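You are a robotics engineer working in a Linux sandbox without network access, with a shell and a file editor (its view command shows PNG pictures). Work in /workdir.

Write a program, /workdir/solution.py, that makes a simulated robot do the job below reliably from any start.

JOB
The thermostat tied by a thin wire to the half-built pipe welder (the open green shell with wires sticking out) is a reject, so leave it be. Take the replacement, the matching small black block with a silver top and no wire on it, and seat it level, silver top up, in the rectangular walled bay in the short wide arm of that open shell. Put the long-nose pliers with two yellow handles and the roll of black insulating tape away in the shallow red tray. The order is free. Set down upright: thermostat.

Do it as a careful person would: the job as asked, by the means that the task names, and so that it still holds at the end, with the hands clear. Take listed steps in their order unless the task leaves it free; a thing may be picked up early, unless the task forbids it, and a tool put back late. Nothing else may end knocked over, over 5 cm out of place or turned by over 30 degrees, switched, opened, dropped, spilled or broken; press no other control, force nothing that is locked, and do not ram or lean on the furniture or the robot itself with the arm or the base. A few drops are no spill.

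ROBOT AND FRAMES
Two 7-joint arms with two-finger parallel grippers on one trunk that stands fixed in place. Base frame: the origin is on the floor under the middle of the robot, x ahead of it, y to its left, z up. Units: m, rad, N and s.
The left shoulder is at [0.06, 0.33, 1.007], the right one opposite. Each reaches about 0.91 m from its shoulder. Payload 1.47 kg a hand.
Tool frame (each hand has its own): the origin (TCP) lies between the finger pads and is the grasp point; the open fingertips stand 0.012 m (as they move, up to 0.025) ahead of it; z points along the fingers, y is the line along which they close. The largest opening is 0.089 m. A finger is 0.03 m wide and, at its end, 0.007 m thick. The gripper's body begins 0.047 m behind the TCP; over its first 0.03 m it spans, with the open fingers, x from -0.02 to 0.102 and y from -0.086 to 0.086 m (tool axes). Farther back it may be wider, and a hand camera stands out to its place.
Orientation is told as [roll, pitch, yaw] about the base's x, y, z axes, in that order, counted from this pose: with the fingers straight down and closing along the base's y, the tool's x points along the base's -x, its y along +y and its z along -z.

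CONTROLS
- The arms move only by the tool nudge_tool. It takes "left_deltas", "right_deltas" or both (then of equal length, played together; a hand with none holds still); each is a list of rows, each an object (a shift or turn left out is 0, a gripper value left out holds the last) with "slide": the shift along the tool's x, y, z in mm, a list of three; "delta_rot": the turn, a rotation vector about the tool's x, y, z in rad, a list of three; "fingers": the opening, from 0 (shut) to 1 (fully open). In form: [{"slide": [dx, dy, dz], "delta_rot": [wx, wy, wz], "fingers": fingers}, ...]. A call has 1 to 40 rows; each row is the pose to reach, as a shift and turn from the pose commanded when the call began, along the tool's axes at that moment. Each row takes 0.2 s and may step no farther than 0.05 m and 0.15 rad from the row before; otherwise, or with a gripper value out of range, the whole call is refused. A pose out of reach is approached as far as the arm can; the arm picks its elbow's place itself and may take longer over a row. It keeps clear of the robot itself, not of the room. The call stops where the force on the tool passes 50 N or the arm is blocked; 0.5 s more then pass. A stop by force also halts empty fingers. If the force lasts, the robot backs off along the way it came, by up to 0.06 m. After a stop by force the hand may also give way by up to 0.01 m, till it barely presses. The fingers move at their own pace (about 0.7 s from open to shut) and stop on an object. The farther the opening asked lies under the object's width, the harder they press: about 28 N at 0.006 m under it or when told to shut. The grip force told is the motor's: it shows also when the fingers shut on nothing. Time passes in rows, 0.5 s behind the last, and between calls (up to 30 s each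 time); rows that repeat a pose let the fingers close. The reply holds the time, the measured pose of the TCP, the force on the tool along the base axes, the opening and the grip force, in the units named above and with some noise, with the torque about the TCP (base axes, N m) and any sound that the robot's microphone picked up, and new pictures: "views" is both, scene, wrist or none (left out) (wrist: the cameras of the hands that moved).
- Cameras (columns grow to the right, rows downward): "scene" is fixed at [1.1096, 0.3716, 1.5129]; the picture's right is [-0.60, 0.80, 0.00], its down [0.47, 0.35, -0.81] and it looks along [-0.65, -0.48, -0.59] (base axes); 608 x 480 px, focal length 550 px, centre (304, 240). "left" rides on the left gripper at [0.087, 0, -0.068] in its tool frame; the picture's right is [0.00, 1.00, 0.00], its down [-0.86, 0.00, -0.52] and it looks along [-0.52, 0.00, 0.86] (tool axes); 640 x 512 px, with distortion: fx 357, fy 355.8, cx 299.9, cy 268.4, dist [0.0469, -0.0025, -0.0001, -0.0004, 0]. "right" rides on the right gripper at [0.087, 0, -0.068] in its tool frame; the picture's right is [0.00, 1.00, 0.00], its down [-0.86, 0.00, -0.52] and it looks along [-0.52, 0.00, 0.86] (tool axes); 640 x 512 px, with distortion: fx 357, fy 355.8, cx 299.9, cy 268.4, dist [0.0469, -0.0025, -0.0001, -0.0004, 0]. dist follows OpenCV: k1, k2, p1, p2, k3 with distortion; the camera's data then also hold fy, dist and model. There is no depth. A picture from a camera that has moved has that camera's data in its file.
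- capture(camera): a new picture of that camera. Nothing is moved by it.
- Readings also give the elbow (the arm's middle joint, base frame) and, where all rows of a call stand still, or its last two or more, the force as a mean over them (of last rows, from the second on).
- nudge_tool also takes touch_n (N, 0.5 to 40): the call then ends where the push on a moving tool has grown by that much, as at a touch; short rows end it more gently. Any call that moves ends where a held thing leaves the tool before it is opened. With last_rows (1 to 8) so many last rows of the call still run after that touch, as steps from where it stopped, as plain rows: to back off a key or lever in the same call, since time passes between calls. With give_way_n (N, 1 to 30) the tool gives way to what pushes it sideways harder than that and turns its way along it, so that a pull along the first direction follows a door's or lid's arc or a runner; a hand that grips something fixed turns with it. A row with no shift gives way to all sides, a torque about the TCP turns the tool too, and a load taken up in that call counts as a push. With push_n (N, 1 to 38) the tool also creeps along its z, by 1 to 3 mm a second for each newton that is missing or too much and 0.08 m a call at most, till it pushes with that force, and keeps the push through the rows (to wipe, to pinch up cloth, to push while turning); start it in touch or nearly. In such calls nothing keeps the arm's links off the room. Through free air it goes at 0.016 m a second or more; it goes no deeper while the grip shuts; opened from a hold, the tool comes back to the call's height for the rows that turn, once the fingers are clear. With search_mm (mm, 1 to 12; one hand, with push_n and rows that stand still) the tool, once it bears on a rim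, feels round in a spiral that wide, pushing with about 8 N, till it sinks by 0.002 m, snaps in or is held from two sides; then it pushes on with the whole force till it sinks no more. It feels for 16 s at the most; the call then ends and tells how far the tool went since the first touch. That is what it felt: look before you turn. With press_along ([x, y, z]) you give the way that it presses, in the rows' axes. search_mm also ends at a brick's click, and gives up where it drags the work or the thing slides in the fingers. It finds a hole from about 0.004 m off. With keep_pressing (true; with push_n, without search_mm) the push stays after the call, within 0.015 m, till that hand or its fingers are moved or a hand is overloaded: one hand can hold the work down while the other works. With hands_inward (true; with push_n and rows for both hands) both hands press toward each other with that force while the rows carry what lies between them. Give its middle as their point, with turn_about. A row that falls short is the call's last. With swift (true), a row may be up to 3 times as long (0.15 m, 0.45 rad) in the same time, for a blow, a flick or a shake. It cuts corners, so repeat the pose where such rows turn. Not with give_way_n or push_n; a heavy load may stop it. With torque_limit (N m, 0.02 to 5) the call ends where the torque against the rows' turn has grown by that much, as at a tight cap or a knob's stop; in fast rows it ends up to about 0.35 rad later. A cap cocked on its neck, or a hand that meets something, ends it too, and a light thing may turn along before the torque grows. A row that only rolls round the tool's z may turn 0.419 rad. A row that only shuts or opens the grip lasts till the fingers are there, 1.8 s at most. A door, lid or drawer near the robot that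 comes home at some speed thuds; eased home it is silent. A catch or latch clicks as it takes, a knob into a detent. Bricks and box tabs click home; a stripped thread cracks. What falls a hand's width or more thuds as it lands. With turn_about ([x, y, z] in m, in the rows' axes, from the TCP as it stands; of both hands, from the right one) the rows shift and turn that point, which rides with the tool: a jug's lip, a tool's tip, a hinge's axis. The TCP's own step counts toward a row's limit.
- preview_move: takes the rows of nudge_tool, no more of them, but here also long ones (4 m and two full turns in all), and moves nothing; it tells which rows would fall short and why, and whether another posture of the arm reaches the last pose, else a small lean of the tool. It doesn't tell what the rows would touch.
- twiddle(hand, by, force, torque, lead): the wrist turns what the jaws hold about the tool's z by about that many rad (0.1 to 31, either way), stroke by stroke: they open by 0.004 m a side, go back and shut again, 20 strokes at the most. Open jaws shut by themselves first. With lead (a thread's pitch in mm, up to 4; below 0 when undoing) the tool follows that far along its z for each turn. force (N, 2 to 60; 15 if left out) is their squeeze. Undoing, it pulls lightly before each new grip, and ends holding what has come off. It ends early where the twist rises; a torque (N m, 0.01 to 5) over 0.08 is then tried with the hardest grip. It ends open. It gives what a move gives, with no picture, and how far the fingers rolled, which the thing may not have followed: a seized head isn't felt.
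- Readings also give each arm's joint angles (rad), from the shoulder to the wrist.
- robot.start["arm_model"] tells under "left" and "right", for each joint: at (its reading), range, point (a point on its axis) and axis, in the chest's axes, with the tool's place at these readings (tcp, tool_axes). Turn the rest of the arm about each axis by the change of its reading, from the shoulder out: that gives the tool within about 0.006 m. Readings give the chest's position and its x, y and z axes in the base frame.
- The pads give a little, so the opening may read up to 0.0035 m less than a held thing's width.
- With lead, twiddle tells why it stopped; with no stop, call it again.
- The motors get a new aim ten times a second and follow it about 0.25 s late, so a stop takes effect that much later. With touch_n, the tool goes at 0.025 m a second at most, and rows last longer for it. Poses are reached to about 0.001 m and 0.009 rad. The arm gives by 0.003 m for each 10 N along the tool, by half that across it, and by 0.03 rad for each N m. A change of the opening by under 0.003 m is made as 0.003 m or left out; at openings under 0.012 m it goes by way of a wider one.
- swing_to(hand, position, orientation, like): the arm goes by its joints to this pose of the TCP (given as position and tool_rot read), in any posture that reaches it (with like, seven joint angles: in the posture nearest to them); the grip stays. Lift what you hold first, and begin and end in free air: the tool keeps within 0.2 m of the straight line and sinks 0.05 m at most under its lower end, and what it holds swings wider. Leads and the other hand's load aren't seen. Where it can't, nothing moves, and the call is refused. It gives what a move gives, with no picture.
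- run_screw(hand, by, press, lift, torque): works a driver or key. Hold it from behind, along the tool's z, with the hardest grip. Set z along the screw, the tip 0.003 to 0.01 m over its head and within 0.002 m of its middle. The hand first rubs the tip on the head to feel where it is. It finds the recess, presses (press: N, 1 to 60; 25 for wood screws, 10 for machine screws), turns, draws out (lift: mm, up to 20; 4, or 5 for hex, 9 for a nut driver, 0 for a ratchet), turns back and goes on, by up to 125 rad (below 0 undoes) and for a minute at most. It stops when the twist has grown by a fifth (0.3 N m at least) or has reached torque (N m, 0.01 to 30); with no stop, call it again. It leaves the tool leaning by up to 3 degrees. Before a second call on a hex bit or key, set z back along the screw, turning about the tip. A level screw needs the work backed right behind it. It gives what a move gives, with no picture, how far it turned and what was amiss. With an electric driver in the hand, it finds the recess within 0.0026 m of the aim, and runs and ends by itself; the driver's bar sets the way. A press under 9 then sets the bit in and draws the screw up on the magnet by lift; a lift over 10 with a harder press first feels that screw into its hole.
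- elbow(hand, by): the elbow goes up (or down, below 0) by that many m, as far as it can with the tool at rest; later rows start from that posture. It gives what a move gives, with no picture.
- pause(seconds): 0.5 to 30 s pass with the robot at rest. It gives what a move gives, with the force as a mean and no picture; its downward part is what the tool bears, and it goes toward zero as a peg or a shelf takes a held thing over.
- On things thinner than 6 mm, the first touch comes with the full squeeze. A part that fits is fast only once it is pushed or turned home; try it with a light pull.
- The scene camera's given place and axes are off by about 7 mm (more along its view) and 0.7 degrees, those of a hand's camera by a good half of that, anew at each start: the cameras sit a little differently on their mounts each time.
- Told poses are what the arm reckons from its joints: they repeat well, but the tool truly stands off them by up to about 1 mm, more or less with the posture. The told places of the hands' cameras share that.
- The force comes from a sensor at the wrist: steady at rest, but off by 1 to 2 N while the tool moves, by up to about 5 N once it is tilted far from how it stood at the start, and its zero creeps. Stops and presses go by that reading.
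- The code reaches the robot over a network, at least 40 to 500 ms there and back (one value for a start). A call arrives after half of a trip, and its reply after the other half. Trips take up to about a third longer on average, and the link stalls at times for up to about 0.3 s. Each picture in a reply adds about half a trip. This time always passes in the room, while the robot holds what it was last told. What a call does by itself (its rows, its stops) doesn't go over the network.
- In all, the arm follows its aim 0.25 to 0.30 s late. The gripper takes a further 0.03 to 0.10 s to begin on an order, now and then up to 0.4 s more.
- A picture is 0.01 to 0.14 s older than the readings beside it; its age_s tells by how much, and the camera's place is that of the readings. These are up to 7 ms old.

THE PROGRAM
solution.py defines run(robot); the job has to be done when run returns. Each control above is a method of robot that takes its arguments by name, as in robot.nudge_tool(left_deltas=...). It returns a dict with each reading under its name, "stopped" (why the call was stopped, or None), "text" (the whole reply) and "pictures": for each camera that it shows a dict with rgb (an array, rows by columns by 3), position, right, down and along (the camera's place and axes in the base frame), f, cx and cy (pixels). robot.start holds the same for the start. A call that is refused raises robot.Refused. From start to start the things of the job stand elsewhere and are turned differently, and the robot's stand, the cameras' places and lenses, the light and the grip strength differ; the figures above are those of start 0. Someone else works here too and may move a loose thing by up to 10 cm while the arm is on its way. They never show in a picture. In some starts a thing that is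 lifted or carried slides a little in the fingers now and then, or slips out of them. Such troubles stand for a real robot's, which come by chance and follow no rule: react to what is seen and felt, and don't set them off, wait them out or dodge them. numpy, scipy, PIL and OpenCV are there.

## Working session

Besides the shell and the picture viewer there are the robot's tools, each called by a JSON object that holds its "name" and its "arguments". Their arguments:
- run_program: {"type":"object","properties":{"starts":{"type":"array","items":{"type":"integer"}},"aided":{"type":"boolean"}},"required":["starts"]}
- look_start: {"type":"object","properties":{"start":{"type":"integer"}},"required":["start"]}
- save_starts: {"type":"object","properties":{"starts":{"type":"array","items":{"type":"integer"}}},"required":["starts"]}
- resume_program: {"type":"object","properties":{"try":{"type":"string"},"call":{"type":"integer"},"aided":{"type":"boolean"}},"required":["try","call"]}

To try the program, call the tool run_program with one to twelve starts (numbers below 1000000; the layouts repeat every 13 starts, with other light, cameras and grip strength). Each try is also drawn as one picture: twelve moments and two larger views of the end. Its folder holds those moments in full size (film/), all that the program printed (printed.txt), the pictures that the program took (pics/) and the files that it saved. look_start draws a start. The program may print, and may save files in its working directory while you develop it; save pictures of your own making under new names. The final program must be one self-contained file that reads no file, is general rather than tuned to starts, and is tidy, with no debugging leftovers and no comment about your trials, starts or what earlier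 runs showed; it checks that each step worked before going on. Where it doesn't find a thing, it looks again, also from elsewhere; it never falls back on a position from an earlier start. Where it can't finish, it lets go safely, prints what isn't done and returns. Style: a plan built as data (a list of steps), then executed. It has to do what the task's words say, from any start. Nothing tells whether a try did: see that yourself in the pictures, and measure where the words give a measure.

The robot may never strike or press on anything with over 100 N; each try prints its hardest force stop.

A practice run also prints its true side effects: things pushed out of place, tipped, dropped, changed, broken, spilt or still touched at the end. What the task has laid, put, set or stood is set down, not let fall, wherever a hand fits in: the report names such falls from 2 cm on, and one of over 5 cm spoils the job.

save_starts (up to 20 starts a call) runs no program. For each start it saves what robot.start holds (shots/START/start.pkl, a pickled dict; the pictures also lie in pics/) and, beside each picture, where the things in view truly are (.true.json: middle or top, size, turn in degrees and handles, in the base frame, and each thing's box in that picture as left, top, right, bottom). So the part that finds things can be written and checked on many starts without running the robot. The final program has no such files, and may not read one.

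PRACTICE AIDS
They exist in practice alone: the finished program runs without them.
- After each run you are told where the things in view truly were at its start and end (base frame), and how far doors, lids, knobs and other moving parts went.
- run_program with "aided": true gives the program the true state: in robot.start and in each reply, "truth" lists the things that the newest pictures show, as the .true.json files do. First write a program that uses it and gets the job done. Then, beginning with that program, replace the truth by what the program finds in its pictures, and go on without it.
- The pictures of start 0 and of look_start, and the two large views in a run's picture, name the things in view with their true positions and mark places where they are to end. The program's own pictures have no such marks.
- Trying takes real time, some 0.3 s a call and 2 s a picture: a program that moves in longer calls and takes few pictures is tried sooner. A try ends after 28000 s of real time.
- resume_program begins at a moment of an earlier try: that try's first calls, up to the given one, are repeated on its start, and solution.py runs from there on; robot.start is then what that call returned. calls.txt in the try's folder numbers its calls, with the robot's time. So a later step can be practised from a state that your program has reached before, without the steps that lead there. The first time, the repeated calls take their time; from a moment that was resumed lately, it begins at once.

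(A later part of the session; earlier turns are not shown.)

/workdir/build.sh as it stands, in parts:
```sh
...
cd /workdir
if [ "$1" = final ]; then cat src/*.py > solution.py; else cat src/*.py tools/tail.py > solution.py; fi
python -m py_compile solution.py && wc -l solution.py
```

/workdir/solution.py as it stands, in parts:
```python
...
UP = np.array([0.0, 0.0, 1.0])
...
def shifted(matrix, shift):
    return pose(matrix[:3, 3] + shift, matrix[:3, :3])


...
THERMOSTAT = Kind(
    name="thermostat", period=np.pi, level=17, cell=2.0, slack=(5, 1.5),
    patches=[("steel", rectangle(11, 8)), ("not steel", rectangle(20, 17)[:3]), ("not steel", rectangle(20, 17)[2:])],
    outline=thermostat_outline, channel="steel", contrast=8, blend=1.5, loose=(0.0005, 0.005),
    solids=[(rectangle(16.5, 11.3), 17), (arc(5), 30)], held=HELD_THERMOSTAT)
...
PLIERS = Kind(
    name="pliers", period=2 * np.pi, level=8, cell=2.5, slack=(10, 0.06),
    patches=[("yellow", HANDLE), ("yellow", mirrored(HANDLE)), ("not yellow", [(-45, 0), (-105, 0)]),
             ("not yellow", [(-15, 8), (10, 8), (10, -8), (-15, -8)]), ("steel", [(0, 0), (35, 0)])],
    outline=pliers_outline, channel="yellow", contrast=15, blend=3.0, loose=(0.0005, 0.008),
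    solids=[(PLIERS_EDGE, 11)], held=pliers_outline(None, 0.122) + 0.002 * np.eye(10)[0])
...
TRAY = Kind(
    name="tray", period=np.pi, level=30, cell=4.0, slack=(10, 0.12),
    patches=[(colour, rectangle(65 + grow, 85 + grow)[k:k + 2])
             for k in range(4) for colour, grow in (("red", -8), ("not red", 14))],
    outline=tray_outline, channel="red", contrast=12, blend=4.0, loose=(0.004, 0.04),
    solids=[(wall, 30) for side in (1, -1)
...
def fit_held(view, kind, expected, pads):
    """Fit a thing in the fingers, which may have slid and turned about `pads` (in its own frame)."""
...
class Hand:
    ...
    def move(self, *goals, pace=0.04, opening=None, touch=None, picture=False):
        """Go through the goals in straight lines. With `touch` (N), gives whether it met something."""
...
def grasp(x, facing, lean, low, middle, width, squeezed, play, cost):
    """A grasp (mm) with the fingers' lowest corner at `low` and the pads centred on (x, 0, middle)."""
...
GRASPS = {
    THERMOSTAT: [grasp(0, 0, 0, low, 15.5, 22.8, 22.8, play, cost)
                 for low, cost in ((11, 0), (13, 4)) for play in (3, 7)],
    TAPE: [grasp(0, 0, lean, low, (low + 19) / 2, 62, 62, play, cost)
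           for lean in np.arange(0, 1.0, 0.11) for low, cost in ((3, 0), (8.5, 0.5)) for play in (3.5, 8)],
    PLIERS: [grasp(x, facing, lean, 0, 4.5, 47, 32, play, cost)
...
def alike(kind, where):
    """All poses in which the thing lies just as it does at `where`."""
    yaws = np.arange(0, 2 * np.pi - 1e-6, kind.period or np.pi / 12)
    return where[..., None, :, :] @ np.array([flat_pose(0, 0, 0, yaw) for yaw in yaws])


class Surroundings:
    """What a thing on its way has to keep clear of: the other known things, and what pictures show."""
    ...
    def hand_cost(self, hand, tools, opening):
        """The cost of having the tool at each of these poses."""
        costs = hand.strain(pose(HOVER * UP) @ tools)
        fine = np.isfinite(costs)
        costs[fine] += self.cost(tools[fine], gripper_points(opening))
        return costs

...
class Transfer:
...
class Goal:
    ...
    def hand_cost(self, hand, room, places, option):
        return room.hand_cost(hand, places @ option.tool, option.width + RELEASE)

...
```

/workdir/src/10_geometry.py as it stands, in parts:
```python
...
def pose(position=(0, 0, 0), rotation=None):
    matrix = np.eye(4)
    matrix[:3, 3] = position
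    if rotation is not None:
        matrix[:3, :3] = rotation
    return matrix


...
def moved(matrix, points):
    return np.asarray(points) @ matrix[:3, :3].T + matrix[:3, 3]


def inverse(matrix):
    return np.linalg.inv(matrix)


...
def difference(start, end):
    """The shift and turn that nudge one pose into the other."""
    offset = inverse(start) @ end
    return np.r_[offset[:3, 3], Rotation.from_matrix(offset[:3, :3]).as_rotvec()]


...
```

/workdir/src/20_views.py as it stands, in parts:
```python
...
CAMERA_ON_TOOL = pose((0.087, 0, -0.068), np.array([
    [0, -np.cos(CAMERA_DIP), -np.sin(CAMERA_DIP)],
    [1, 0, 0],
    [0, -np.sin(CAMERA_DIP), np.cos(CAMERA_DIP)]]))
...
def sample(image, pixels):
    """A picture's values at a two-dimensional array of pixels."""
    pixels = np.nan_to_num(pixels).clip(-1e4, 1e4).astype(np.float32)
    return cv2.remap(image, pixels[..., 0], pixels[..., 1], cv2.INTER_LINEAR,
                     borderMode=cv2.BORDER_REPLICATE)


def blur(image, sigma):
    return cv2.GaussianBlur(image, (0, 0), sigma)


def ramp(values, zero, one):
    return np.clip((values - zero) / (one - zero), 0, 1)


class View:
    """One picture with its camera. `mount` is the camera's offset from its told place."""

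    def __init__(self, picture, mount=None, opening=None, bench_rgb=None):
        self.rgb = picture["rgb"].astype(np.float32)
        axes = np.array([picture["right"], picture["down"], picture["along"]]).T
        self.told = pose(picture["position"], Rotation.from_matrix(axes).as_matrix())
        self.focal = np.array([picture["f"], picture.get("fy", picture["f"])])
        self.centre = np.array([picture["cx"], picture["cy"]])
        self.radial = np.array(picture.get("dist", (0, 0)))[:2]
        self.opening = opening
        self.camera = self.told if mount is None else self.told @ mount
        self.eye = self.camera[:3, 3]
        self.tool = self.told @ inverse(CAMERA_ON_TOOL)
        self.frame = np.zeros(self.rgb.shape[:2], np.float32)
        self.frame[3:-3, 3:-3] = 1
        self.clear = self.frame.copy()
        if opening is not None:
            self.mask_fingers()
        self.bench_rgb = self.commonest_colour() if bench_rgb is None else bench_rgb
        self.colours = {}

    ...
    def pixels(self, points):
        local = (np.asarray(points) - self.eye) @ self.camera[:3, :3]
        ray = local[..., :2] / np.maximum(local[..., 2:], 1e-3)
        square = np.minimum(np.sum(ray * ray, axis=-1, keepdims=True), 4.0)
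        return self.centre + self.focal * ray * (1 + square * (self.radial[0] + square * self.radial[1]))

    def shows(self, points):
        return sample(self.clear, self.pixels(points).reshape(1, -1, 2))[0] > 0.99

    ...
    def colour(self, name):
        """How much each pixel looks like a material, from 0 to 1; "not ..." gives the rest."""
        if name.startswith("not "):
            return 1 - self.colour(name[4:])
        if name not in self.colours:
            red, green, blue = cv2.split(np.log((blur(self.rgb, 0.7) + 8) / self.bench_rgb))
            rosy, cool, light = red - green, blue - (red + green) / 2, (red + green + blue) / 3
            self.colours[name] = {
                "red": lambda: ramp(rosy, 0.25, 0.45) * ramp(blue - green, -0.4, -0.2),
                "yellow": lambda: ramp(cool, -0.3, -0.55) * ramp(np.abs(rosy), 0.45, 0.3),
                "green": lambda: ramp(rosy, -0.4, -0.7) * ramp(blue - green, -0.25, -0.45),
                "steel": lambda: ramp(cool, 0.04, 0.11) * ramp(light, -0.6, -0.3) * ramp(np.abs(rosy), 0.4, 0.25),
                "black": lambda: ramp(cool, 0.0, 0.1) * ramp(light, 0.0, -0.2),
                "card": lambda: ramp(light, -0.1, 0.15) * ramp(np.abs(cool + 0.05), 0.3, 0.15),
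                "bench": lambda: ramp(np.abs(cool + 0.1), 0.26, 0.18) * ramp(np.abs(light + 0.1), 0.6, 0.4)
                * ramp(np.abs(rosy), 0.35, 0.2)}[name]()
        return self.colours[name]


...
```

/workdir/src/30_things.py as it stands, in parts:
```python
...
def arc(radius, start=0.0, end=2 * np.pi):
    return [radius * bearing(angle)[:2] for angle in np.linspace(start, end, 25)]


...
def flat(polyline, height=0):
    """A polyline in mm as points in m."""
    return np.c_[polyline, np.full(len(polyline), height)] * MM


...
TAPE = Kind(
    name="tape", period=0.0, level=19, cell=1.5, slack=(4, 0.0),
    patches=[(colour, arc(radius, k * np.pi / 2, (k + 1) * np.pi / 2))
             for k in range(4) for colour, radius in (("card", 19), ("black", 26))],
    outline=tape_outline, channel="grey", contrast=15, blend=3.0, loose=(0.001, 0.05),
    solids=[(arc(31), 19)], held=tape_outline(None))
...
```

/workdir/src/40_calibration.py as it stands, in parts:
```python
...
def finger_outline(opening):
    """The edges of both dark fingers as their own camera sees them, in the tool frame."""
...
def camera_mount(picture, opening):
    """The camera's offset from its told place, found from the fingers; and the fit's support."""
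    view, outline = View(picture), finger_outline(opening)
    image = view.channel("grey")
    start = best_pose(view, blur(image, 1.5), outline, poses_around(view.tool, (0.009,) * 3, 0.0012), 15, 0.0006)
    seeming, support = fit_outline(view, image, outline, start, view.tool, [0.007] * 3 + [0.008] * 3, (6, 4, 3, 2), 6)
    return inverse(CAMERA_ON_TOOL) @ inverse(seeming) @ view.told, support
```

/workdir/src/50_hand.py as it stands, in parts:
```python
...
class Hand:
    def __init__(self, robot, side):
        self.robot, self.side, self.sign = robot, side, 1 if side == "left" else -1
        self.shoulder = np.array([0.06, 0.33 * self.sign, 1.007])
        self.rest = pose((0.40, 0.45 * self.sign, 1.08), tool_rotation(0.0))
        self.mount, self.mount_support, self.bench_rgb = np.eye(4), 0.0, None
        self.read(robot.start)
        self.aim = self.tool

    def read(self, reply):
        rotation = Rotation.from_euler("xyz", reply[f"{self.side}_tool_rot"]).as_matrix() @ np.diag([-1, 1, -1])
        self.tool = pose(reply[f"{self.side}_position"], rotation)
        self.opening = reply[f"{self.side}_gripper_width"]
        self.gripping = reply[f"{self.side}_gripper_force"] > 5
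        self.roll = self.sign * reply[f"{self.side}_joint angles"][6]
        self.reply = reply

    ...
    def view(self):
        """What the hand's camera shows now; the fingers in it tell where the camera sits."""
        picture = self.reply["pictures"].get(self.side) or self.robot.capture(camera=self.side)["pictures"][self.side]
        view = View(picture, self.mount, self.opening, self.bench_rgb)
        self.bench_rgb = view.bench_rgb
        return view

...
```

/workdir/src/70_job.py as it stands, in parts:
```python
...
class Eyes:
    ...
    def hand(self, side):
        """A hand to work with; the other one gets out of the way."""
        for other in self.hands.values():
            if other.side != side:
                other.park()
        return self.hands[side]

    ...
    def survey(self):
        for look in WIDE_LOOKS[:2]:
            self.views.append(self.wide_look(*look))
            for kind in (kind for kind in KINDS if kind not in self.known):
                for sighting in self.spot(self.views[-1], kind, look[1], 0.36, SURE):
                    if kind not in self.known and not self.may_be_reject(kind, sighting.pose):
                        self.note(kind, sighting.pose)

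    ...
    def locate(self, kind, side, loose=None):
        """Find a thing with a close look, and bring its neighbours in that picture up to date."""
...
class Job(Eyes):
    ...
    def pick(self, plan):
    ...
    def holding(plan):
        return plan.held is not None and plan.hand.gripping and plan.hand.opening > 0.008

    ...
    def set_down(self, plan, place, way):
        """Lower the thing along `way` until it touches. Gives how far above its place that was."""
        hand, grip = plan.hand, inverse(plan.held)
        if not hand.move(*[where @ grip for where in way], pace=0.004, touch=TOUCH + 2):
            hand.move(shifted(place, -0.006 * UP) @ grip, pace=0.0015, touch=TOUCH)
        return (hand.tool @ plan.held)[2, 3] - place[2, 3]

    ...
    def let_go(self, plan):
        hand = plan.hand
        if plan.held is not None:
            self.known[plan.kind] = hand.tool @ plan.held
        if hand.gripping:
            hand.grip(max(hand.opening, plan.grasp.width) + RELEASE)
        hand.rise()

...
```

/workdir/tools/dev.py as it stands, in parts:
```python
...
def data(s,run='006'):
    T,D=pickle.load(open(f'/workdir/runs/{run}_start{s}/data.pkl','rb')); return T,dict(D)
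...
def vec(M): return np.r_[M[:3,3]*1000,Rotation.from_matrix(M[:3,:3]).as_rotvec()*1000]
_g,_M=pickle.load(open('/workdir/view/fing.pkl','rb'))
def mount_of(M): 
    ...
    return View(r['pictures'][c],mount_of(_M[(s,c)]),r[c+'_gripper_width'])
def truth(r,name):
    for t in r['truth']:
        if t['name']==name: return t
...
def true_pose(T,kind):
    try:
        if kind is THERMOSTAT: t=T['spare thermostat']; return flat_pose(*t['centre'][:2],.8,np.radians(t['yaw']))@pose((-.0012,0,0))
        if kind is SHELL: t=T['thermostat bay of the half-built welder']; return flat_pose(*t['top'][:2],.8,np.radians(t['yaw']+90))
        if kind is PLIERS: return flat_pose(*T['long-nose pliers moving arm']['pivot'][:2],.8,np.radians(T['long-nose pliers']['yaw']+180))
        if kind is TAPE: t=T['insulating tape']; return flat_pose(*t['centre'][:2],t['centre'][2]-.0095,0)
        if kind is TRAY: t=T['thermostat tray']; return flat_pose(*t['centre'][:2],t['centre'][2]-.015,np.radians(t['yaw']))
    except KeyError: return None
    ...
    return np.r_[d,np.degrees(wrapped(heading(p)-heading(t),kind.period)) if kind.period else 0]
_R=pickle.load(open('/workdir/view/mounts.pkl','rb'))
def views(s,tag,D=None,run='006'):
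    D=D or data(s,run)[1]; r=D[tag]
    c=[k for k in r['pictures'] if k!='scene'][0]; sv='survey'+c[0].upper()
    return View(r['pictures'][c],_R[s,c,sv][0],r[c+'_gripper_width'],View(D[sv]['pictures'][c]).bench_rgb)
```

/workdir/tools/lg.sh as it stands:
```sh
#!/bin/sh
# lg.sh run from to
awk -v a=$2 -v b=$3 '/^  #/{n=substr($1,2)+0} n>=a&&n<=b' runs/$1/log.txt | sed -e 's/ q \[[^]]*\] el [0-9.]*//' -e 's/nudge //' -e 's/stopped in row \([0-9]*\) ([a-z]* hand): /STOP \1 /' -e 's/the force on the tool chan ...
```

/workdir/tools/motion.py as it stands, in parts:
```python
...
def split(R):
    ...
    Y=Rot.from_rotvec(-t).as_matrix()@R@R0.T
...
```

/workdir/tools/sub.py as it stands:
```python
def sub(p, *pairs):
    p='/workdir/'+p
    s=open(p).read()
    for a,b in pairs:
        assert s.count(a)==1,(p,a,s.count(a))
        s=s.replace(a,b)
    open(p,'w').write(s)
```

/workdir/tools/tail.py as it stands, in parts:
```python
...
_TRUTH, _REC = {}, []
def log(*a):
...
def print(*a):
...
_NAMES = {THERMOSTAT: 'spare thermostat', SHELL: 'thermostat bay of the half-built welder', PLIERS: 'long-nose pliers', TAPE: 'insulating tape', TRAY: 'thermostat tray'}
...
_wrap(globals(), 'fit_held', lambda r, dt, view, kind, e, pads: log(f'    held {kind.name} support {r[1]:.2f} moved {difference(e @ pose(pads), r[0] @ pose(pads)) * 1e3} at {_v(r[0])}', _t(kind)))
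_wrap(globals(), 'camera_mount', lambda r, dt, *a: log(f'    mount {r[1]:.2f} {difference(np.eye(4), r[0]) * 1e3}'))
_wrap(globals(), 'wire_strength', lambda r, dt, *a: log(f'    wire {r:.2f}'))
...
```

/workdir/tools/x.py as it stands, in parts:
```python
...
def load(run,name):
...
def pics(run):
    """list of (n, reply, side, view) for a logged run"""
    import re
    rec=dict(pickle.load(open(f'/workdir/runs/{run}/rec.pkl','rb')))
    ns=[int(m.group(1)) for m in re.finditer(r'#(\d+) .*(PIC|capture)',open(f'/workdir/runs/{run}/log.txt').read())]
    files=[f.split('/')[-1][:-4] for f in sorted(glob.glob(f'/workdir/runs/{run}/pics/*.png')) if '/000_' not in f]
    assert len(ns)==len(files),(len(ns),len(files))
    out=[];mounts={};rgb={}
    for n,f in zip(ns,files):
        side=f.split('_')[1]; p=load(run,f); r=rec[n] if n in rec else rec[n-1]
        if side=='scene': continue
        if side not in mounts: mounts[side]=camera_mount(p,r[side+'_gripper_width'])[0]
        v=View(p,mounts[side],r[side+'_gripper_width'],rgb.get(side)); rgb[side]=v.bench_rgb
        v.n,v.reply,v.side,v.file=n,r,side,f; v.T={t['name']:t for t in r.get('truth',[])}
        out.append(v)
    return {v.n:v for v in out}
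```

```bash
cd /workdir && cat > tools/t7.py <<'E'
from x import *
for run in sorted(glob.glob('runs/010*'))+['runs/008_start3']:
    V=pics(run.split('/')[-1])
    for side in ('left','right'):
        A=[];b=[]
        for v in V.values():
            if v.side!=side: continue
            r=v.reply; t=pose(r[v.side+'_position'],Rotation.from_euler('xyz',r[v.side+'_tool_rot']).as_matrix()@np.diag([-1,1,-1]))
            A.append(np.c_[np.eye(3),t[:3,:3]]); b.append((v.tool-t)[:3,3]*1e3)
        A=np.vstack(A); b=np.concatenate(b)
        x=np.linalg.lstsq(np.r_[A,0.05*np.eye(6)],np.r_[b,np.zeros(6)],rcond=None)[0]; x1=np.linalg.lstsq(A[:,:3],b,rcond=None)[0]
        print(run[5:],side,'base+tool',x,'res %.2f'%np.std(A@x-b),'base only',x1,'res %.2f'%np.std(A[:,:3]@x1-b))
E
python tools/t7.py; cat runs/010_start20/pics/000_left.json | tr -d ' \n' | cut -c1-600; python -c "
import pickle; r=pickle.load(open('/workdir/runs/010_start20/rec.pkl','rb'))[3][1]; print(); print(r['text'][:1500])"
```

```text
010_start13 left base+tool [-1.07 -0.84 -0.21 -0.28  0.09  0.08] res 0.14 base only [-1.29 -0.72 -0.32] res 0.16
010_start13 right base+tool [ 0.53 -0.58  0.65 -0.21  0.09 -0.01] res 0.15 base only [ 0.34 -0.69  0.61] res 0.16
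010_start14 left base+tool [ 0.1   1.58  0.16 -0.32 -0.03  0.39] res 0.14 base only [-0.06  1.6  -0.29] res 0.18
010_start14 right base+tool [-0.99 -0.46  1.85 -0.48 -0.12  0.88] res 0.12 base only [-1.19 -0.39  0.87] res 0.14
010_start16 left base+tool [ 1.09  1.55 -0.71 -0.16  0.2  -0.37] res 0.09 base only [ 0.84  1.55 -0.39] res 0.13
010_start16 right base+tool [-1.22  0.49  1.33 -0.3   0.43  0.16] res 0.12 base only [-1.37  0.03  1.09] res 0.14
010_start20 left base+tool [ 0.67 -1.49  0.66 -0.38 -0.07  0.8 ] res 0.14 base only [ 0.65 -1.25 -0.18] res 0.17
010_start20 right base+tool [ 0.74  0.6   1.75 -0.45 -0.24  0.77] res 0.13 base only [0.48 0.8  0.89] res 0.15
010_start24 left base+tool [-1.31  0.48  0.05 -0.35  0.07  0.27] res 0.15 base only [-1.54  0.46 -0.31] res 0.17
010_start24 right base+tool [ 0.09 -0.95  0.79 -0.29 -0.1  -0.01] res 0.15 base only [-0.17 -0.85  0.68] res 0.16
010_start25 left base+tool [ 1.45  1.1   0.42 -0.46  0.14  0.65] res 0.12 base only [ 1.14  1.1  -0.3 ] res 0.16
010_start25 right base+tool [-1.06  0.48  1.84 -0.38 -0.02  0.78] res 0.13 base only [-1.12  0.48  0.98] res 0.14
008_start3 left base+tool [-1.75  1.06  0.19 -0.34 -0.02  0.27] res 0.12 base only [-1.88  1.22 -0.15] res 0.16
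008_start3 right base+tool [-0.43 -1.24  1.27 -0.19  0.01 -0.  ] res 0.15 base only [-0.61 -1.29  1.23] res 0.16
{"position":[0.2893,0.1113,1.181],"right":[0.0009,1.0,0.0008],"down":[0.8559,-0.0012,0.5172],"along":[0.5172,0.0002,-0.8559],"f":357.0,"cx":299.9,"cy":268.4,"fy":355.8,"dist":[0.0469,-0.0025,-0.0001,-0.0004,0],"model":"radial","age_s":0.03}

time: 22.7
left_position: [0.5552, 0.1455, 1.1395]
left_tool_rot: [0.0, 0.499, 2.791]
left_wrist_force: [-0.8, -0.9, -0.8]
left_wrist_torque: [0.12, -0.16, 0.07]
left_gripper_width: 0.0361
left_gripper_force: 0.0
left_joint angles: [0.122, -0.206, 0.211, 1.951, 0.061, 0.894, -0.037]
left_elbow: [0.049, 0.32, 1.3038]
right_position: [0.3993, -0.4503, 1.0801]
right_tool_rot: [0.0, -0.002, -3.138]
right_wrist_force: [-0.4, -0.4, 0.0]
right_wrist_torque: [0.06, -0.05, 0.0]
right_gripper_width: 0.0361
right_gripper_force: 0.1
right_joint angles: [0.525, -0.536, -0.649, 2.094, -0.316, 1.494, -0.031]
right_elbow: [-0.0229, -0.4151, 1.2798]
left joints allow a turn about the tool's z of: [3.142, -3.142]
chest position: [-0.0001, 0.0, 1.0069]
chest axes: [[1.0, 0.0, 0.0], [0.0, 1.0, 0.0], [0.0, 0.0, 1.0]]
```

```bash
cd /workdir && tools/lg.sh 010_start24 7 36 200 | head -75
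```

```text
  #7 42.5 l n=14 [0.6356, 0.0108, 0.8905] w 0.0359 0.2 F [0.1, 0.4, 0.3]  PIC 
    refit thermostat support 0.77 moved [-0.4 -0.   0.3  0.2 -1.5  7.5] TRUE [0.637, 0.009, 0.815] yaw -112.0 tilt 0 [0.8, 0.83]
  #8 43.8 l n=2 [0.6355, 0.0112, 0.8663] w 0.0359 0.1 F [0.4, 0.6, 0.0]   
  #9 45.7 l n=6 [0.6355, 0.011, 0.8356] w 0.0359 0.0 F [-0.3, 0.2, -0.3] touch  
  #10 46.9 l n=1 [0.6356, 0.011, 0.8361] w 0.0229 27.8 F [-0.1, 0.2, -0.2]   
  #11 48.9 l n=6 [0.6352, 0.0108, 0.8742] w 0.0229 28.1 F [0.0, 0.3, -0.7]  PIC 
    held thermostat support 0.75 moved [ 0.8  0.1 -0.4  0.8  8.8  0.8] at [ 633.9   10.8  838.1    0.5 -111.5] TRUE [0.635, 0.009, 0.853] yaw -112.0 tilt 0 [0.838, 0.868]
  #12 52.8 l n=12 [0.6135, 0.2253, 0.8738] w 0.006 27.0 F [0.0, 0.0, -0.8]  PIC 
    held thermostat support 0.55 moved [  5.3  -0.2  -5.7  -8.6 151.9 -23.8] at [612.9 221.6 832.3   8.6 -74.7] TRUE [0.613, 0.223, 0.837] yaw -73.0 tilt 4 [0.821, 0.853]
  #13 54.6 l n=1 [0.6134, 0.2253, 0.8735] w 0.0268 0.0 F [-0.5, 0.0, -0.6]   
  #14 55.5 l n=1 [0.613, 0.2256, 0.8845] w 0.0268 0.1 F [-0.3, 0.3, -1.0]   
PRINT seat the spare thermostat in the shell's bay: the thermostat has slipped in the fingers; looking again
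  #15 58.3 l n=10 [0.5711, 0.2394, 0.9259] w 0.0359 0.0 F [0.0, -0.3, -0.1]  PIC 
    spot shell r=0.13 3.5s 0.91*0.95 [630.8 229.1 800.1   0.   16.9]
    spot thermostat r=0.012 0.2s
LOCATED shell [630.8 229.1 800.1   0.   16.9] TRUE [0.632, 0.229, 0.802] yaw -73.0 tilt None None
    spot thermostat r=0.13 0.4s 0.99*0.77 [610.1 221.2 796.8   4.1 104.9] 0.81*0.60 [629.1 287.2 802.2   8.  111.1]
    wire 0.43
    wire 0.03
  #16 63.8 l n=3 [0.5684, 0.2923, 0.9056] w 0.0359 0.1 F [0.0, 0.3, -0.2]  PIC 
    spot thermostat r=0.13 0.7s 0.98*0.72 [611.1 219.6 796.8   8.  104.4]
    wire 0.44
  #17 66.4 l n=5 [0.5523, 0.2355, 1.0498] w 0.0359 0.0 F [0.0, 0.2, -0.1]  PIC 
    spot thermostat r=0.36 1.8s 0.92*0.85 [ 739.   269.7  800.1    0.  -179.8] 0.99*0.79 [610.2 222.2 800.    0.  104.2] 0.81*0.67 [717.9 407.9 800.    0.  135.7]
  #18 70.5 l n=8 [0.6572, 0.4012, 0.9045] w 0.0359 0.0 F [0.2, 0.5, -0.6]  PIC 
    spot thermostat r=0.13 0.7s 0.90*0.77 [784.  381.8 796.7   8.1 114.8] 0.85*0.62 [689.4 526.  800.9   2.2 135.5] 0.86*0.59 [771.5 489.5 798.8   3.7  94.7]
  #19 72.7 l n=3 [0.7225, 0.3772, 0.9052] w 0.0359 0.0 F [0.2, 0.1, -0.3]  PIC 
    spot thermostat r=0.13 0.7s 0.99*0.94 [738.1 268.2 797.5   2.5  -0.7] 0.88*0.63 [811.8 408.2 793.7   4.1 -67. ] 0.87*0.63 [763.7 386.5 794.9   5.7 114. ]
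    wire 0.38
  #20 75.6 l n=7 [0.4843, 0.3878, 0.906] w 0.0359 0.1 F [-0.1, 0.0, -0.6]  PIC 
    spot thermostat r=0.13 0.8s 0.85*0.58 [611.4 344.5 800.3   2.4 105.6]
    wire 0.07
  #21 78.6 l n=3 [0.5503, 0.3439, 0.9057] w 0.0359 0.1 F [0.8, 0.7, -0.5]  PIC 
    spot thermostat r=0.13 0.7s 0.98*0.66 [611.9 218.3 799.9   6.5  94.7] 0.83*0.59 [671.5 420.9 799.1   5.8 115.9]
    wire 0.46
  #22 81.8 l n=4 [0.6112, 0.4115, 0.9055] w 0.0359 0.1 F [0.2, 0.2, -0.1]  PIC 
    spot thermostat r=0.13 0.8s 0.88*0.70 [721.8 420.4 807.4   2.7  44.8]
  #23 83.9 l n=2 [0.613, 0.4099, 0.9055] w 0.0359 0.1 F [0.4, 0.5, -0.5]  PIC 
    spot thermostat r=0.13 0.5s 0.87*0.70 [ 721.3  420.7  807.6    1.4 -135.2] 0.84*0.62 [688.4 524.  804.6   3.5 135.9]
  #24 85.9 l n=3 [0.6604, 0.413, 0.9058] w 0.0359 0.1 F [0.1, 0.8, -0.7]  PIC 
    spot thermostat r=0.13 0.8s 0.89*0.76 [723.7 420.1 809.6   1.8  44.9] 0.93*0.63 [782.7 377.5 797.4   8.3 114.4]
  #25 89.7 l n=11 [0.5548, 0.1461, 1.14] w 0.0359 0.2 F [0.6, 0.2, -0.3]  PIC 
    spot thermostat r=0.36 1.3s 1.00*0.99 [610.1 224.  800.1   0.  105.4] 0.95*0.85 [738.5 268.8 800.    0.   -0.1] 0.86*0.66 [631.1 286.6 800.    0.  110.2]
  #26 94.0 l n=11 [0.7885, 0.0797, 0.898] w 0.0359 0.0 F [0.0, 0.4, -0.5]  PIC 
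    spot thermostat r=0.13 0.6s
    spot thermostat r=0.13 0.6s
  #27 97.9 l n=9 [0.5498, 0.236, 0.9055] w 0.0359 0.0 F [0.1, 0.1, -0.7]  PIC 
    spot thermostat r=0.13 0.8s 0.95*0.71 [608.2 224.8 803.2   6.5 105.3] 0.81*0.56 [631.1 286.6 807.6   6.4 106.4]
    wire 0.16
    wire 0.09
LOCATED thermostat [608.2 224.8 803.2   6.5 105.3] TRUE [0.612, 0.222, 0.822] yaw -75.0 tilt 24 [0.803, 0.841]
TROUBLE in choose there is no way to move the thermostat
PRINT seat the spare thermostat in the shell's bay: there is no way to move the thermostat
  #28 103.9 l n=8 [0.4002, 0.4503, 1.0806] w 0.0359 0.1 F [0.3, 0.4, -0.3]   
  #29 107.4 r n=13 [0.7649, -0.1768, 0.995] w 0.0356 0.1 F [0.0, 0.2, 0.1]  PIC 
    spot tray r=0.13 0.2s 0.99*0.93 [ 819.1 -167.3  802.2    1.    90.2]
    spot pliers r=0.012 0.1s 0.94*0.89 [764.3 -84.5 800.    0.    3.4]
LOCATED tray [ 819.1 -167.3  802.2    1.    90.2] TRUE [0.819, -0.167, 0.817] yaw -90.0 tilt 1 [0.8, 0.833]
  #30 110.8 r n=10 [0.8245, -0.4857, 0.927] w 0.0356 0.1 F [-0.1, 0.3, -0.1]  PIC 
    spot tape r=0.13 0.2s 0.50*1.00 [ 912.8 -503.4  800.1    0.8   -0. ]
  #31 112.8 r n=4 [0.8079, -0.482, 1.034] w 0.0356 0.0 F [-0.2, 0.1, -0.3]  PIC 
    spot tape r=0.36 0.4s
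  #32 115.9 r n=10 [0.5631, -0.2935, 1.2005] w 0.0356 0.0 F [0.0, 0.3, -0.2]  PIC 
    spot tape r=0.36 0.3s 0.97*1.00 [ 912.2 -502.8  799.9    2.3    0. ]
  #33 119.6 r n=12 [0.8245, -0.4844, 0.9277] w 0.0356 0.0 F [-0.1, 0.4, 0.2]  PIC 
    spot tape r=0.13 0.1s 0.53*1.00 [ 912.6 -503.3  800.2    0.9   -0. ]
  #34 123.2 r n=13 [0.5608, -0.1237, 1.0287] w 0.0356 0.0 F [-0.1, 0.0, 0.0]  PIC 
    spot tape r=0.36 0.5s
  #35 126.4 r n=9 [0.5582, -0.4106, 1.0292] w 0.0356 0.1 F [-0.2, 0.2, 0.0]  PIC 
    spot tape r=0.36 0.5s
  #36 128.9 r n=6 [0.7184, -0.4298, 1.0197] w 0.0356 0.1 F [-0.1, 0.1, 0.0]  PIC 
    spot tape r=0.36 0.2s 0.91*1.00 [ 913.6 -503.1  799.9    1.9    0. ]
```

```bash
cd /workdir && cat > tools/sh.py <<'E'
from x import *
# sh.py run scale cols n...   (n or n:x0,y0,w,h)
run,sc,cols=sys.argv[1],float(sys.argv[2]),int(sys.argv[3]); V=pics(run); ims=[]
for a in sys.argv[4:]:
    n,*box=a.split(':'); im=V[int(n)].rgb[:,:,::-1].astype(np.uint8); k=sc
    if box:
        x,y,w=map(int,box[0].split(',')); im=im[y:y+int(w*.8),x:x+w]; k=sc*640/w
    im=cv2.resize(im,(int(640*sc),int(512*sc)),interpolation=cv2.INTER_CUBIC if k>1 else cv2.INTER_AREA); cv2.putText(im,n,(4,16),0,0.6,(0,255,255),2); ims.append(im)
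while len(ims)%cols: ims.append(0*ims[0])
cv2.imwrite('/workdir/view/a.png',np.vstack([np.hstack(ims[i:i+cols]) for i in range(0,len(ims),cols)]))
E
python tools/sh.py 010_start24 0.8 3 11:140,240,320 12:140,240,320 15:140,60,320 27:140,60,320 30 33:140,60,320
```

```text
(no output)
```

View /workdir/view/a.png

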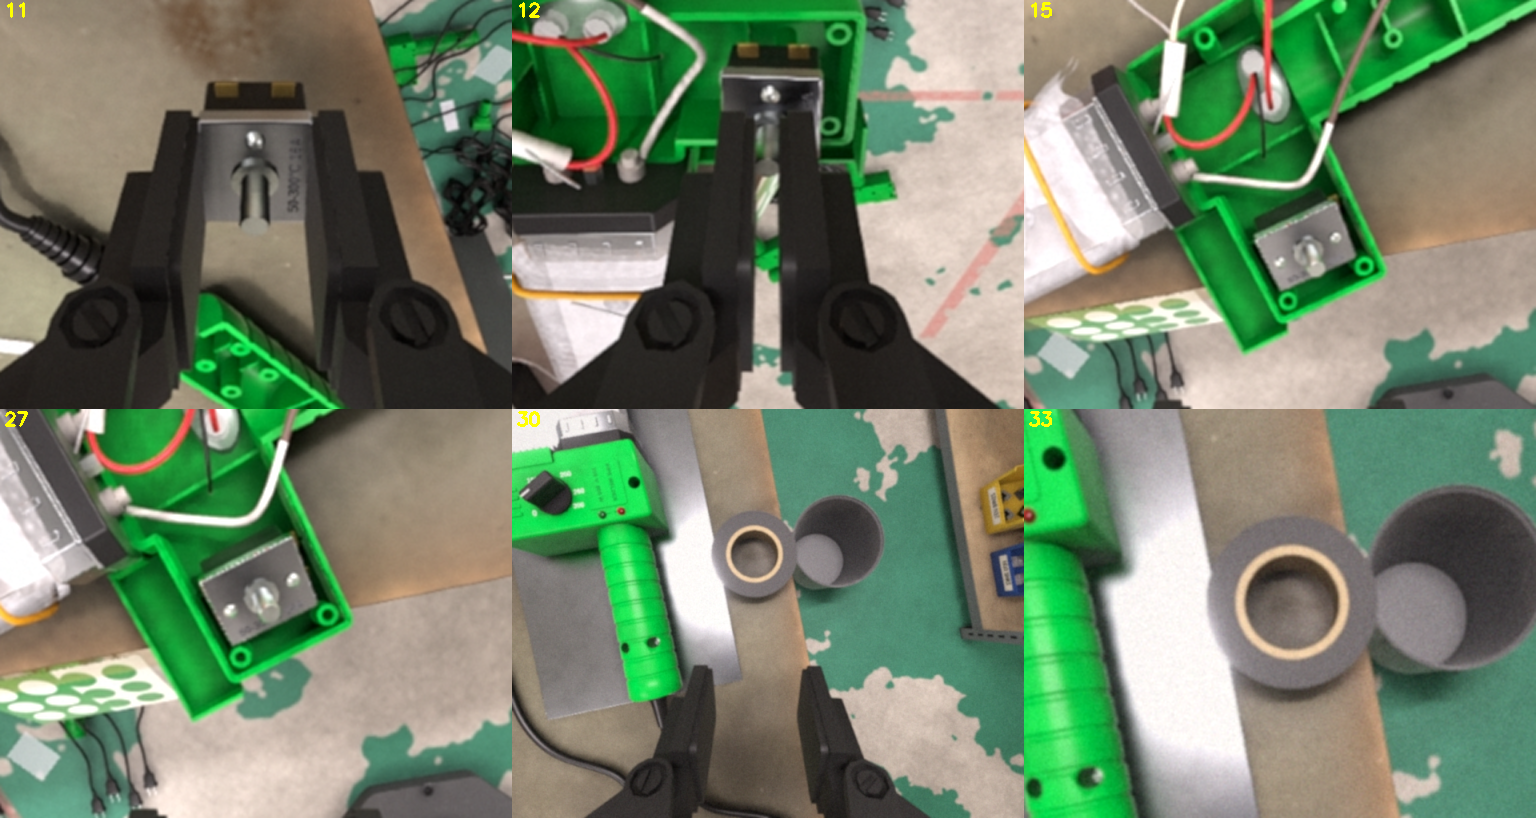

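```bash
cd /workdir && python - <<'E'
import sys; sys.path.insert(0,'tools')
from sub import sub
sub('src/20_views.py',
('''    """One picture with its camera. `mount` is the camera's offset from its told place."""

    def __init__(self, picture, mount=None, opening=None, bench_rgb=None):
        self.rgb = picture["rgb"].astype(np.float32)
        axes = np.array([picture["right"], picture["down"], picture["along"]]).T
        self.told = pose(picture["position"], Rotation.from_matrix(axes).as_matrix())
''','''    """A hand camera's picture, taken with the tool at `tool`; `mount` is the camera's pose on the tool."""

    def __init__(self, picture, tool, mount=CAMERA_ON_TOOL, opening=None, bench_rgb=None):
        self.rgb = picture["rgb"].astype(np.float32)
'''),
('''        self.opening = opening
        self.camera = self.told if mount is None else self.told @ mount
        self.eye = self.camera[:3, 3]
        self.tool = self.told @ inverse(CAMERA_ON_TOOL)
''','''        self.tool, self.opening, self.camera = tool, opening, tool @ mount
        self.eye = self.camera[:3, 3]
'''))
sub('src/40_calibration.py',
('''    """The camera's offset from its told place, found from the fingers; and the fit's support."""
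    view, outline = View(picture), finger_outline(opening)
''','''    """The camera's pose on the tool, found from the fingers in its picture; and the fit's support."""
    view, outline = View(picture, np.eye(4), bench_rgb=np.ones(3)), finger_outline(opening)
'''),
("inverse(CAMERA_ON_TOOL) @ inverse(seeming) @ view.told, support","inverse(seeming) @ CAMERA_ON_TOOL, support"))
sub('src/50_hand.py',
("= np.eye(4), 0.0, None","= CAMERA_ON_TOOL, 0.0, None"),
("View(picture, self.mount,","View(picture, self.tool, self.mount,"))
sub('tools/tail.py',("difference(np.eye(4), r[0])","difference(CAMERA_ON_TOOL, r[0])"))
sub('tools/x.py',("View(p,mounts[side],","View(p,tool_of(r,side),mounts[side],"))
s=open('tools/dev.py').read()
i=s.index("_g,_M=pickle"); j=s.index("def truth(")
s=s[:i]+s[j:]
i=s.index("_R=pickle")
s=s[:i]+'''_R=pickle.load(open('/workdir/view/mounts.pkl','rb'))
def tool_of(r,side): return pose(r[side+'_position'],Rotation.from_euler('xyz',r[side+'_tool_rot']).as_matrix()@np.diag([-1,1,-1]))
def views(s,tag,D=None,run='006'):
    D=D or data(s,run)[1]; r=D[tag]
    c=[k for k in r['pictures'] if k!='scene'][0]; sv='survey'+c[0].upper()
    return View(r['pictures'][c],tool_of(r,c),CAMERA_ON_TOOL@_R[s,c,sv][0],r[c+'_gripper_width'],View(D[sv]['pictures'][c],tool_of(D[sv],c)).bench_rgb)
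'''
open('tools/dev.py','w').write(s)
E
cat tools/t1.py; python tools/t1.py ta 2>&1 | tail -30 | cut -c1-170
```

```text
from dev import *
import time
K={'th':(THERMOSTAT,('surveyL','thermostat','thermostat_hover','pliers')),'sh':(SHELL,('surveyL','shell','shell_hover')),'pl':(PLIERS,('surveyR','pliers')),'ta':(TAPE,('surveyR','tape','tray')),'tr':(TRAY,('surveyR','tray'))}
kind,tags=K[sys.argv[1]]; ims=[];lab=[]
for tag in tags:
    E=[]; t0=time.time()
    for s in range(1,13):
        T,D=data(s)
        if tag not in D: continue
        v=views(s,tag,D); v.bench_rgb=views(s,'surveyL' if 'left' in D[tag]['pictures'] else 'surveyR',D).bench_rgb
        T.update({t['name']:t for t in D['start']['truth']}); T.update({t['name']:t for t in D[tag]['truth']}); t=true_pose(T,kind)
        if not v.shows(t[:3,3])[0]: continue
        F=sightings(v,kind,(0.75,0.1 if tag=='surveyL' else -0.25),0.35,8 if kind is THERMOSTAT else 3) if 'survey' in tag else sightings(v,kind,t[:3,3]+(.01,.007,0),0.12)
        good=[f for f in F if apart(f.pose,t)<.015]; bad=[f for f in F if apart(f.pose,t)>=.015]
        print(tag,s,'GOOD' if good else 'MISS',*['%.2f %.2f %s'%(f.likeness,f.support,err(f.pose,t,kind).round(1)) for f in good],'| bad',*['%.2f %.2f (%.2f %.2f)'%(f.likeness,f.support,*f.pose[:2,3]) for f in bad[:3]])
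        if good: E.append(err(good[0].pose,t,kind))
        p=good[0].pose if good else t
        ims.append(draw(v,kind.outline(moved(inverse(p),v.eye)/MM),p,sc={'th':6,'sh':2.2,'pl':2,'ta':3.5,'tr':1.1}[sys.argv[1]]/v.scale(p[:3,3]),size=(260,260),color=(255,0,255) if good else (0,0,255))); lab.append(f'{s} {tag}')
    print('==',tag,np.mean(E,0),np.std(E,0),'%.1fs'%(time.time()-t0))
mont(ims,7,'view/a.png',lab)
surveyR 7 GOOD 0.95 1.00 [-1.3 -0.7  0.3  0. ] | bad
surveyR 8 GOOD 0.95 1.00 [ 0.   0.7 -0.7  0. ] | bad
surveyR 9 GOOD 0.96 1.00 [-0.1  0.1  0.4  0. ] | bad
surveyR 10 GOOD 0.93 1.00 [0.1 1.  0.3 0. ] | bad
surveyR 11 GOOD 0.51 0.60 [ 2.1 -1.8 -1.5  0. ] | bad 0.51 0.15 (0.45 -0.09) 0.54 0.02 (0.89 -0.56)
surveyR 12 GOOD 0.96 1.00 [-1.5  0.5  0.2  0. ] | bad
== surveyR [-0.29  0.15 -0.26  0.  ] [1.37 0.82 1.15 0.  ] 5.1s
tape 1 GOOD 0.94 1.00 [-1.  -0.1 -3.9  0. ] | bad
tape 2 GOOD 0.94 1.00 [ 0.   1.7 -0.1  0. ] | bad
tape 3 GOOD 0.96 1.00 [-1.2 -0.  -0.8  0. ] | bad
tape 4 GOOD 0.94 1.00 [ 0.9 -0.2 -0.8  0. ] | bad
tape 5 GOOD 0.91 1.00 [0.2 1.1 0.  0. ] | bad
tape 6 GOOD 0.95 1.00 [-0.6 -0.4  0.6  0. ] | bad
tape 7 GOOD 0.94 1.00 [-0.1 -1.1 -0.4  0. ] | bad
tape 8 GOOD 0.93 1.00 [ 0.2  0.3 -1.1  0. ] | bad
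tape 9 GOOD 0.95 1.00 [ 0.3 -0.2 -0.   0. ] | bad
tape 10 GOOD 0.94 1.00 [ 0.1  0.7 -0.3  0. ] | bad
tape 11 GOOD 0.66 1.00 [ 1.3 -0.2 -1.4  0. ] | bad
tape 12 GOOD 0.93 1.00 [-0.7  0.5 -0.9  0. ] | bad
== tape [-0.05  0.17 -0.76  0.  ] [0.7  0.7  1.08 0.  ] 2.6s
tray 1 GOOD 0.75 1.00 [-1.8 -2.6 -3.3  0. ] | bad
tray 4 GOOD 0.96 1.00 [-0.5  0.4  0.5  0. ] | bad
tray 5 GOOD 0.95 1.00 [1.  0.6 0.3 0. ] | bad
tray 6 GOOD 0.66 0.92 [-1.5  0.1  0.5  0. ] | bad
tray 7 GOOD 0.95 1.00 [-1.7 -1.   0.3  0. ] | bad
tray 8 GOOD 0.52 0.63 [-0.5 -0.3 -0.5  0. ] | bad
tray 9 GOOD 0.94 1.00 [-0.9 -0.9  0.5  0. ] | bad
tray 10 GOOD 0.92 1.00 [-0.4  0.7  0.3  0. ] | bad
tray 12 GOOD 0.80 1.00 [-1.   0.3  0.3  0. ] | bad
== tray [-0.81 -0.33 -0.13  0.  ] [0.82 1.01 1.15 0.  ] 2.2s
```

```bash
cd /workdir && cat > tools/t8.py <<'E'
from x import *
def feats(v,t,r):
    px=v.pixels(moved(t,flat(arc(r),19)))[None]
    if not v.shows(moved(t,flat(arc(r),19))).all(): return None
    c=np.log((sample(blur(v.rgb,0.7),px)[0]+8)/v.bench_rgb); red,green,blue=c.T
    return np.median(np.c_[red-green,blue-(red+green)/2,c.mean(1)],0)
for run in sorted(glob.glob('runs/010*')):
    V=pics(run[5:]); k=0
    for v in V.values():
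        if 'insulating tape' in v.T and v.side=='right' and v.reply['right_gripper_force']<5:
            t=true_pose(v.T,TAPE); a,b=feats(v,t,26),feats(v,t,19)
            if a is not None and b is not None and (k:=k+1)<5: print(run[9:],v.n,'top',a,'card',b, 'dist %.2f'%np.linalg.norm(v.eye-t[:3,3]))
for s in (11,6,8,1):
  for tag in ('surveyR','tape','tray'):
    T,D=data(s); v=views(s,tag,D); T.update({t['name']:t for t in D['start']['truth']}); t=true_pose(T,TAPE); print(s,tag,feats(v,t,26),feats(v,t,19))
E
python tools/t8.py
```

```text
start13 2 top [-0.04  0.17 -0.37] card [ 0.03 -0.03  0.27] dist 0.54
start13 36 top [-0.04  0.17 -0.63] card [ 0.04 -0.06  0.42] dist 0.42
start13 37 top [-0.04  0.18 -0.34] card [ 0.05 -0.08  0.4 ] dist 0.24
start13 38 top [-0.04  0.17 -0.57] card [ 0.06 -0.09  0.34] dist 0.18
start14 2 top [-0.04  0.16 -0.17] card [ 0.02  0.   -0.07] dist 0.52
start14 20 top [-0.04  0.18 -0.39] card [ 0.05 -0.08  0.28] dist 0.24
start14 21 top [-0.04  0.17 -0.72] card [ 0.07 -0.1   0.07] dist 0.19
start14 31 top [-0.04  0.17 -0.46] card [ 0.05 -0.07  0.1 ] dist 0.29
start16 2 top [-0.04  0.16 -0.3 ] card [ 0.03 -0.04  0.2 ] dist 0.51
start16 20 top [-0.05  0.17 -0.41] card [ 0.05 -0.08  0.27] dist 0.24
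start16 21 top [-0.04  0.17 -0.62] card [ 0.06 -0.09  0.19] dist 0.19
start16 31 top [-0.04  0.17 -0.22] card [ 0.05 -0.07  0.12] dist 0.29
start20 2 top [-0.03  0.16 -0.36] card [ 0.03 -0.03  0.25] dist 0.50
start20 61 top [-0.03  0.15 -0.68] card [ 0.05 -0.07  0.17] dist 0.34
start20 62 top [-0.03  0.17 -0.37] card [ 0.05 -0.08  0.34] dist 0.23
start20 63 top [-0.03  0.16 -0.68] card [ 0.06 -0.1   0.33] dist 0.17
start24 2 top [-0.05  0.17 -0.35] card [ 0.01 -0.02  0.21] dist 0.63
start24 30 top [-0.05  0.19 -0.07] card [ 0.03 -0.05  0.43] dist 0.23
start24 31 top [-0.06  0.19 -0.02] card [ 0.02 -0.01  0.43] dist 0.34
start24 32 top [-0.04  0.16 -0.3 ] card [ 0.01 -0.01  0.09] dist 0.63
start25 2 top [-0.05  0.17 -0.36] card [ 0.02 -0.01  0.26] dist 0.52
start25 33 top [-0.05  0.16 -0.71] card [ 0.04 -0.06  0.1 ] dist 0.35
start25 34 top [-0.05  0.17 -0.22] card [ 0.04 -0.07  0.53] dist 0.24
start25 35 top [-0.05  0.17 -0.38] card [ 0.05 -0.09  0.42] dist 0.19
11 surveyR None None
11 tape [-0.06  0.2  -0.13] [ 0.04 -0.06  0.38]
11 tray None None
6 surveyR None None
6 tape [-0.04  0.16 -0.33] [ 0.07 -0.11  0.45]
6 tray None None
8 surveyR [-0.04  0.17 -0.35] [ 0.04 -0.04  0.33]
8 tape [-0.04  0.17 -0.28] [ 0.03 -0.07  0.46]
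8 tray None None
1 surveyR [-0.05  0.17 -0.22] [ 0.03 -0.04  0.25]
1 tape [-0.05  0.17 -0.41] [ 0.05 -0.08  0.37]
1 tray None None
```

```bash
cd /workdir && python - <<'E'
import sys; sys.path.insert(0,'tools')
from sub import sub
sub('src/20_views.py',
('ramp(cool, 0.0, 0.1) * ramp(light, 0.0, -0.2)','ramp(cool, 0.04, 0.12) * ramp(light, 0.5, 0.25)'),
('ramp(light, -0.1, 0.15) * ramp(np.abs(cool + 0.05), 0.3, 0.15)','ramp(light, -0.25, 0.05) * ramp(np.abs(cool + 0.07), 0.2, 0.12)'))
sub('src/70_job.py',("plan.hand.opening > 0.008","plan.hand.opening > 0.003"))
E
python tools/t1.py ta | grep -v "GOOD 0.9. 1.00.*bad$" | cut -c1-150
cat > tools/exp2.py <<'E'

def _rel(hand, kind, tag, plan):
    t = _TRUTH.get(_NAMES[kind]); c = np.array(t['centre'])
    w, s = fit_held0(hand.view(), kind, hand.tool @ plan.held, plan.grasp.pads)
    log('RES', kind.name, tag, 'w', hand.opening, 'true in tool', (inverse(hand.tool) @ np.r_[c, 1])[:3] * 1e3, 'tilt', t['tilt'], 'fit', f'{s:.2f}', difference(hand.tool @ plan.held @ pose(plan.grasp.pads), w @ pose(plan.grasp.pads)) * 1e3)
fit_held0 = [c.cell_contents for c in fit_held.__closure__ if getattr(c.cell_contents, '__name__', '') == 'fit_held'][0]
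def _run(robot):
    job = Job(robot); job.survey()
    for kind, side, o, n in ((THERMOSTAT, 'left', grasp(0, 0, 0, 3, 10, 22.8, 22.8, 7, 0), 4), (PLIERS, 'right', None, 2), (TAPE, 'right', None, 2)):
      for i in range(n):
        try:
            job.fresh = None; job.locate(kind, side); hand = job.hand(side)
            room = Surroundings(job.known, kind, TRAY, job.views)
            starts = alike(kind, job.known[kind])
            cost, oo, st = min(((c + q.cost, q, s) for q in ([o] if o else GRASPS[kind]) for c, s in zip(room.hand_cost(hand, starts @ q.tool, q.opening), starts)), key=lambda a: a[0])
            if not np.isfinite(cost): break
            plan = Transfer(kind, hand, oo, st, st, Goal(), room, 0)
            try:
                job.pick(plan)
                hand.move(shifted(hand.aim, 0.04 * UP), pace=0.008, picture=True); _rel(hand, kind, 'up', plan)
                a = hand.aim
                hand.move(shifted(a, (-0.03, 0.1 * hand.sign, 0)), pace=0.02, picture=True); _rel(hand, kind, 'out', plan)
                hand.move(a, pace=0.02, picture=True); _rel(hand, kind, 'back', plan)
                job.set_down(plan, plan.start, [shifted(plan.start, 0.008 * UP)])
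            finally:
                job.let_go(plan)
        except Trouble as t:
            log('RES trouble', t)
E
cat src/*.py tools/tail.py tools/exp2.py > solution.py
```

```text
surveyR 5 GOOD 0.80 1.00 [1.8 0.7 0.4 0. ] | bad 0.60 0.15 (0.41 -0.29)
surveyR 6 GOOD 0.67 0.95 [-0.7  0.2  0.5  0. ] | bad 0.61 0.10 (0.41 -0.29) 0.58 0.00 (0.44 -0.29)
surveyR 11 MISS | bad 0.61 0.15 (0.57 -0.17) 0.62 0.02 (0.44 -0.29) 0.61 0.02 (0.56 -0.14)
== surveyR [-0.52  0.35 -0.14  0.  ] [1.19 0.56 1.13 0.  ] 8.3s
== tape [-0.05  0.17 -0.76  0.  ] [0.7  0.7  1.08 0.  ] 2.1s
tray 1 GOOD 0.77 1.00 [-1.8 -2.6 -3.3  0. ] | bad
tray 6 GOOD 0.67 0.92 [-1.5  0.1  0.5  0. ] | bad 0.51 0.08 (0.49 -0.20)
tray 8 GOOD 0.53 0.63 [-0.5 -0.3 -0.5  0. ] | bad 0.52 0.08 (0.53 -0.32) 0.47 0.00 (0.53 -0.35)
tray 12 GOOD 0.89 1.00 [-1.   0.3  0.3  0. ] | bad
== tray [-0.81 -0.33 -0.13  0.  ] [0.82 1.01 1.15 0.  ] 1.0s
```

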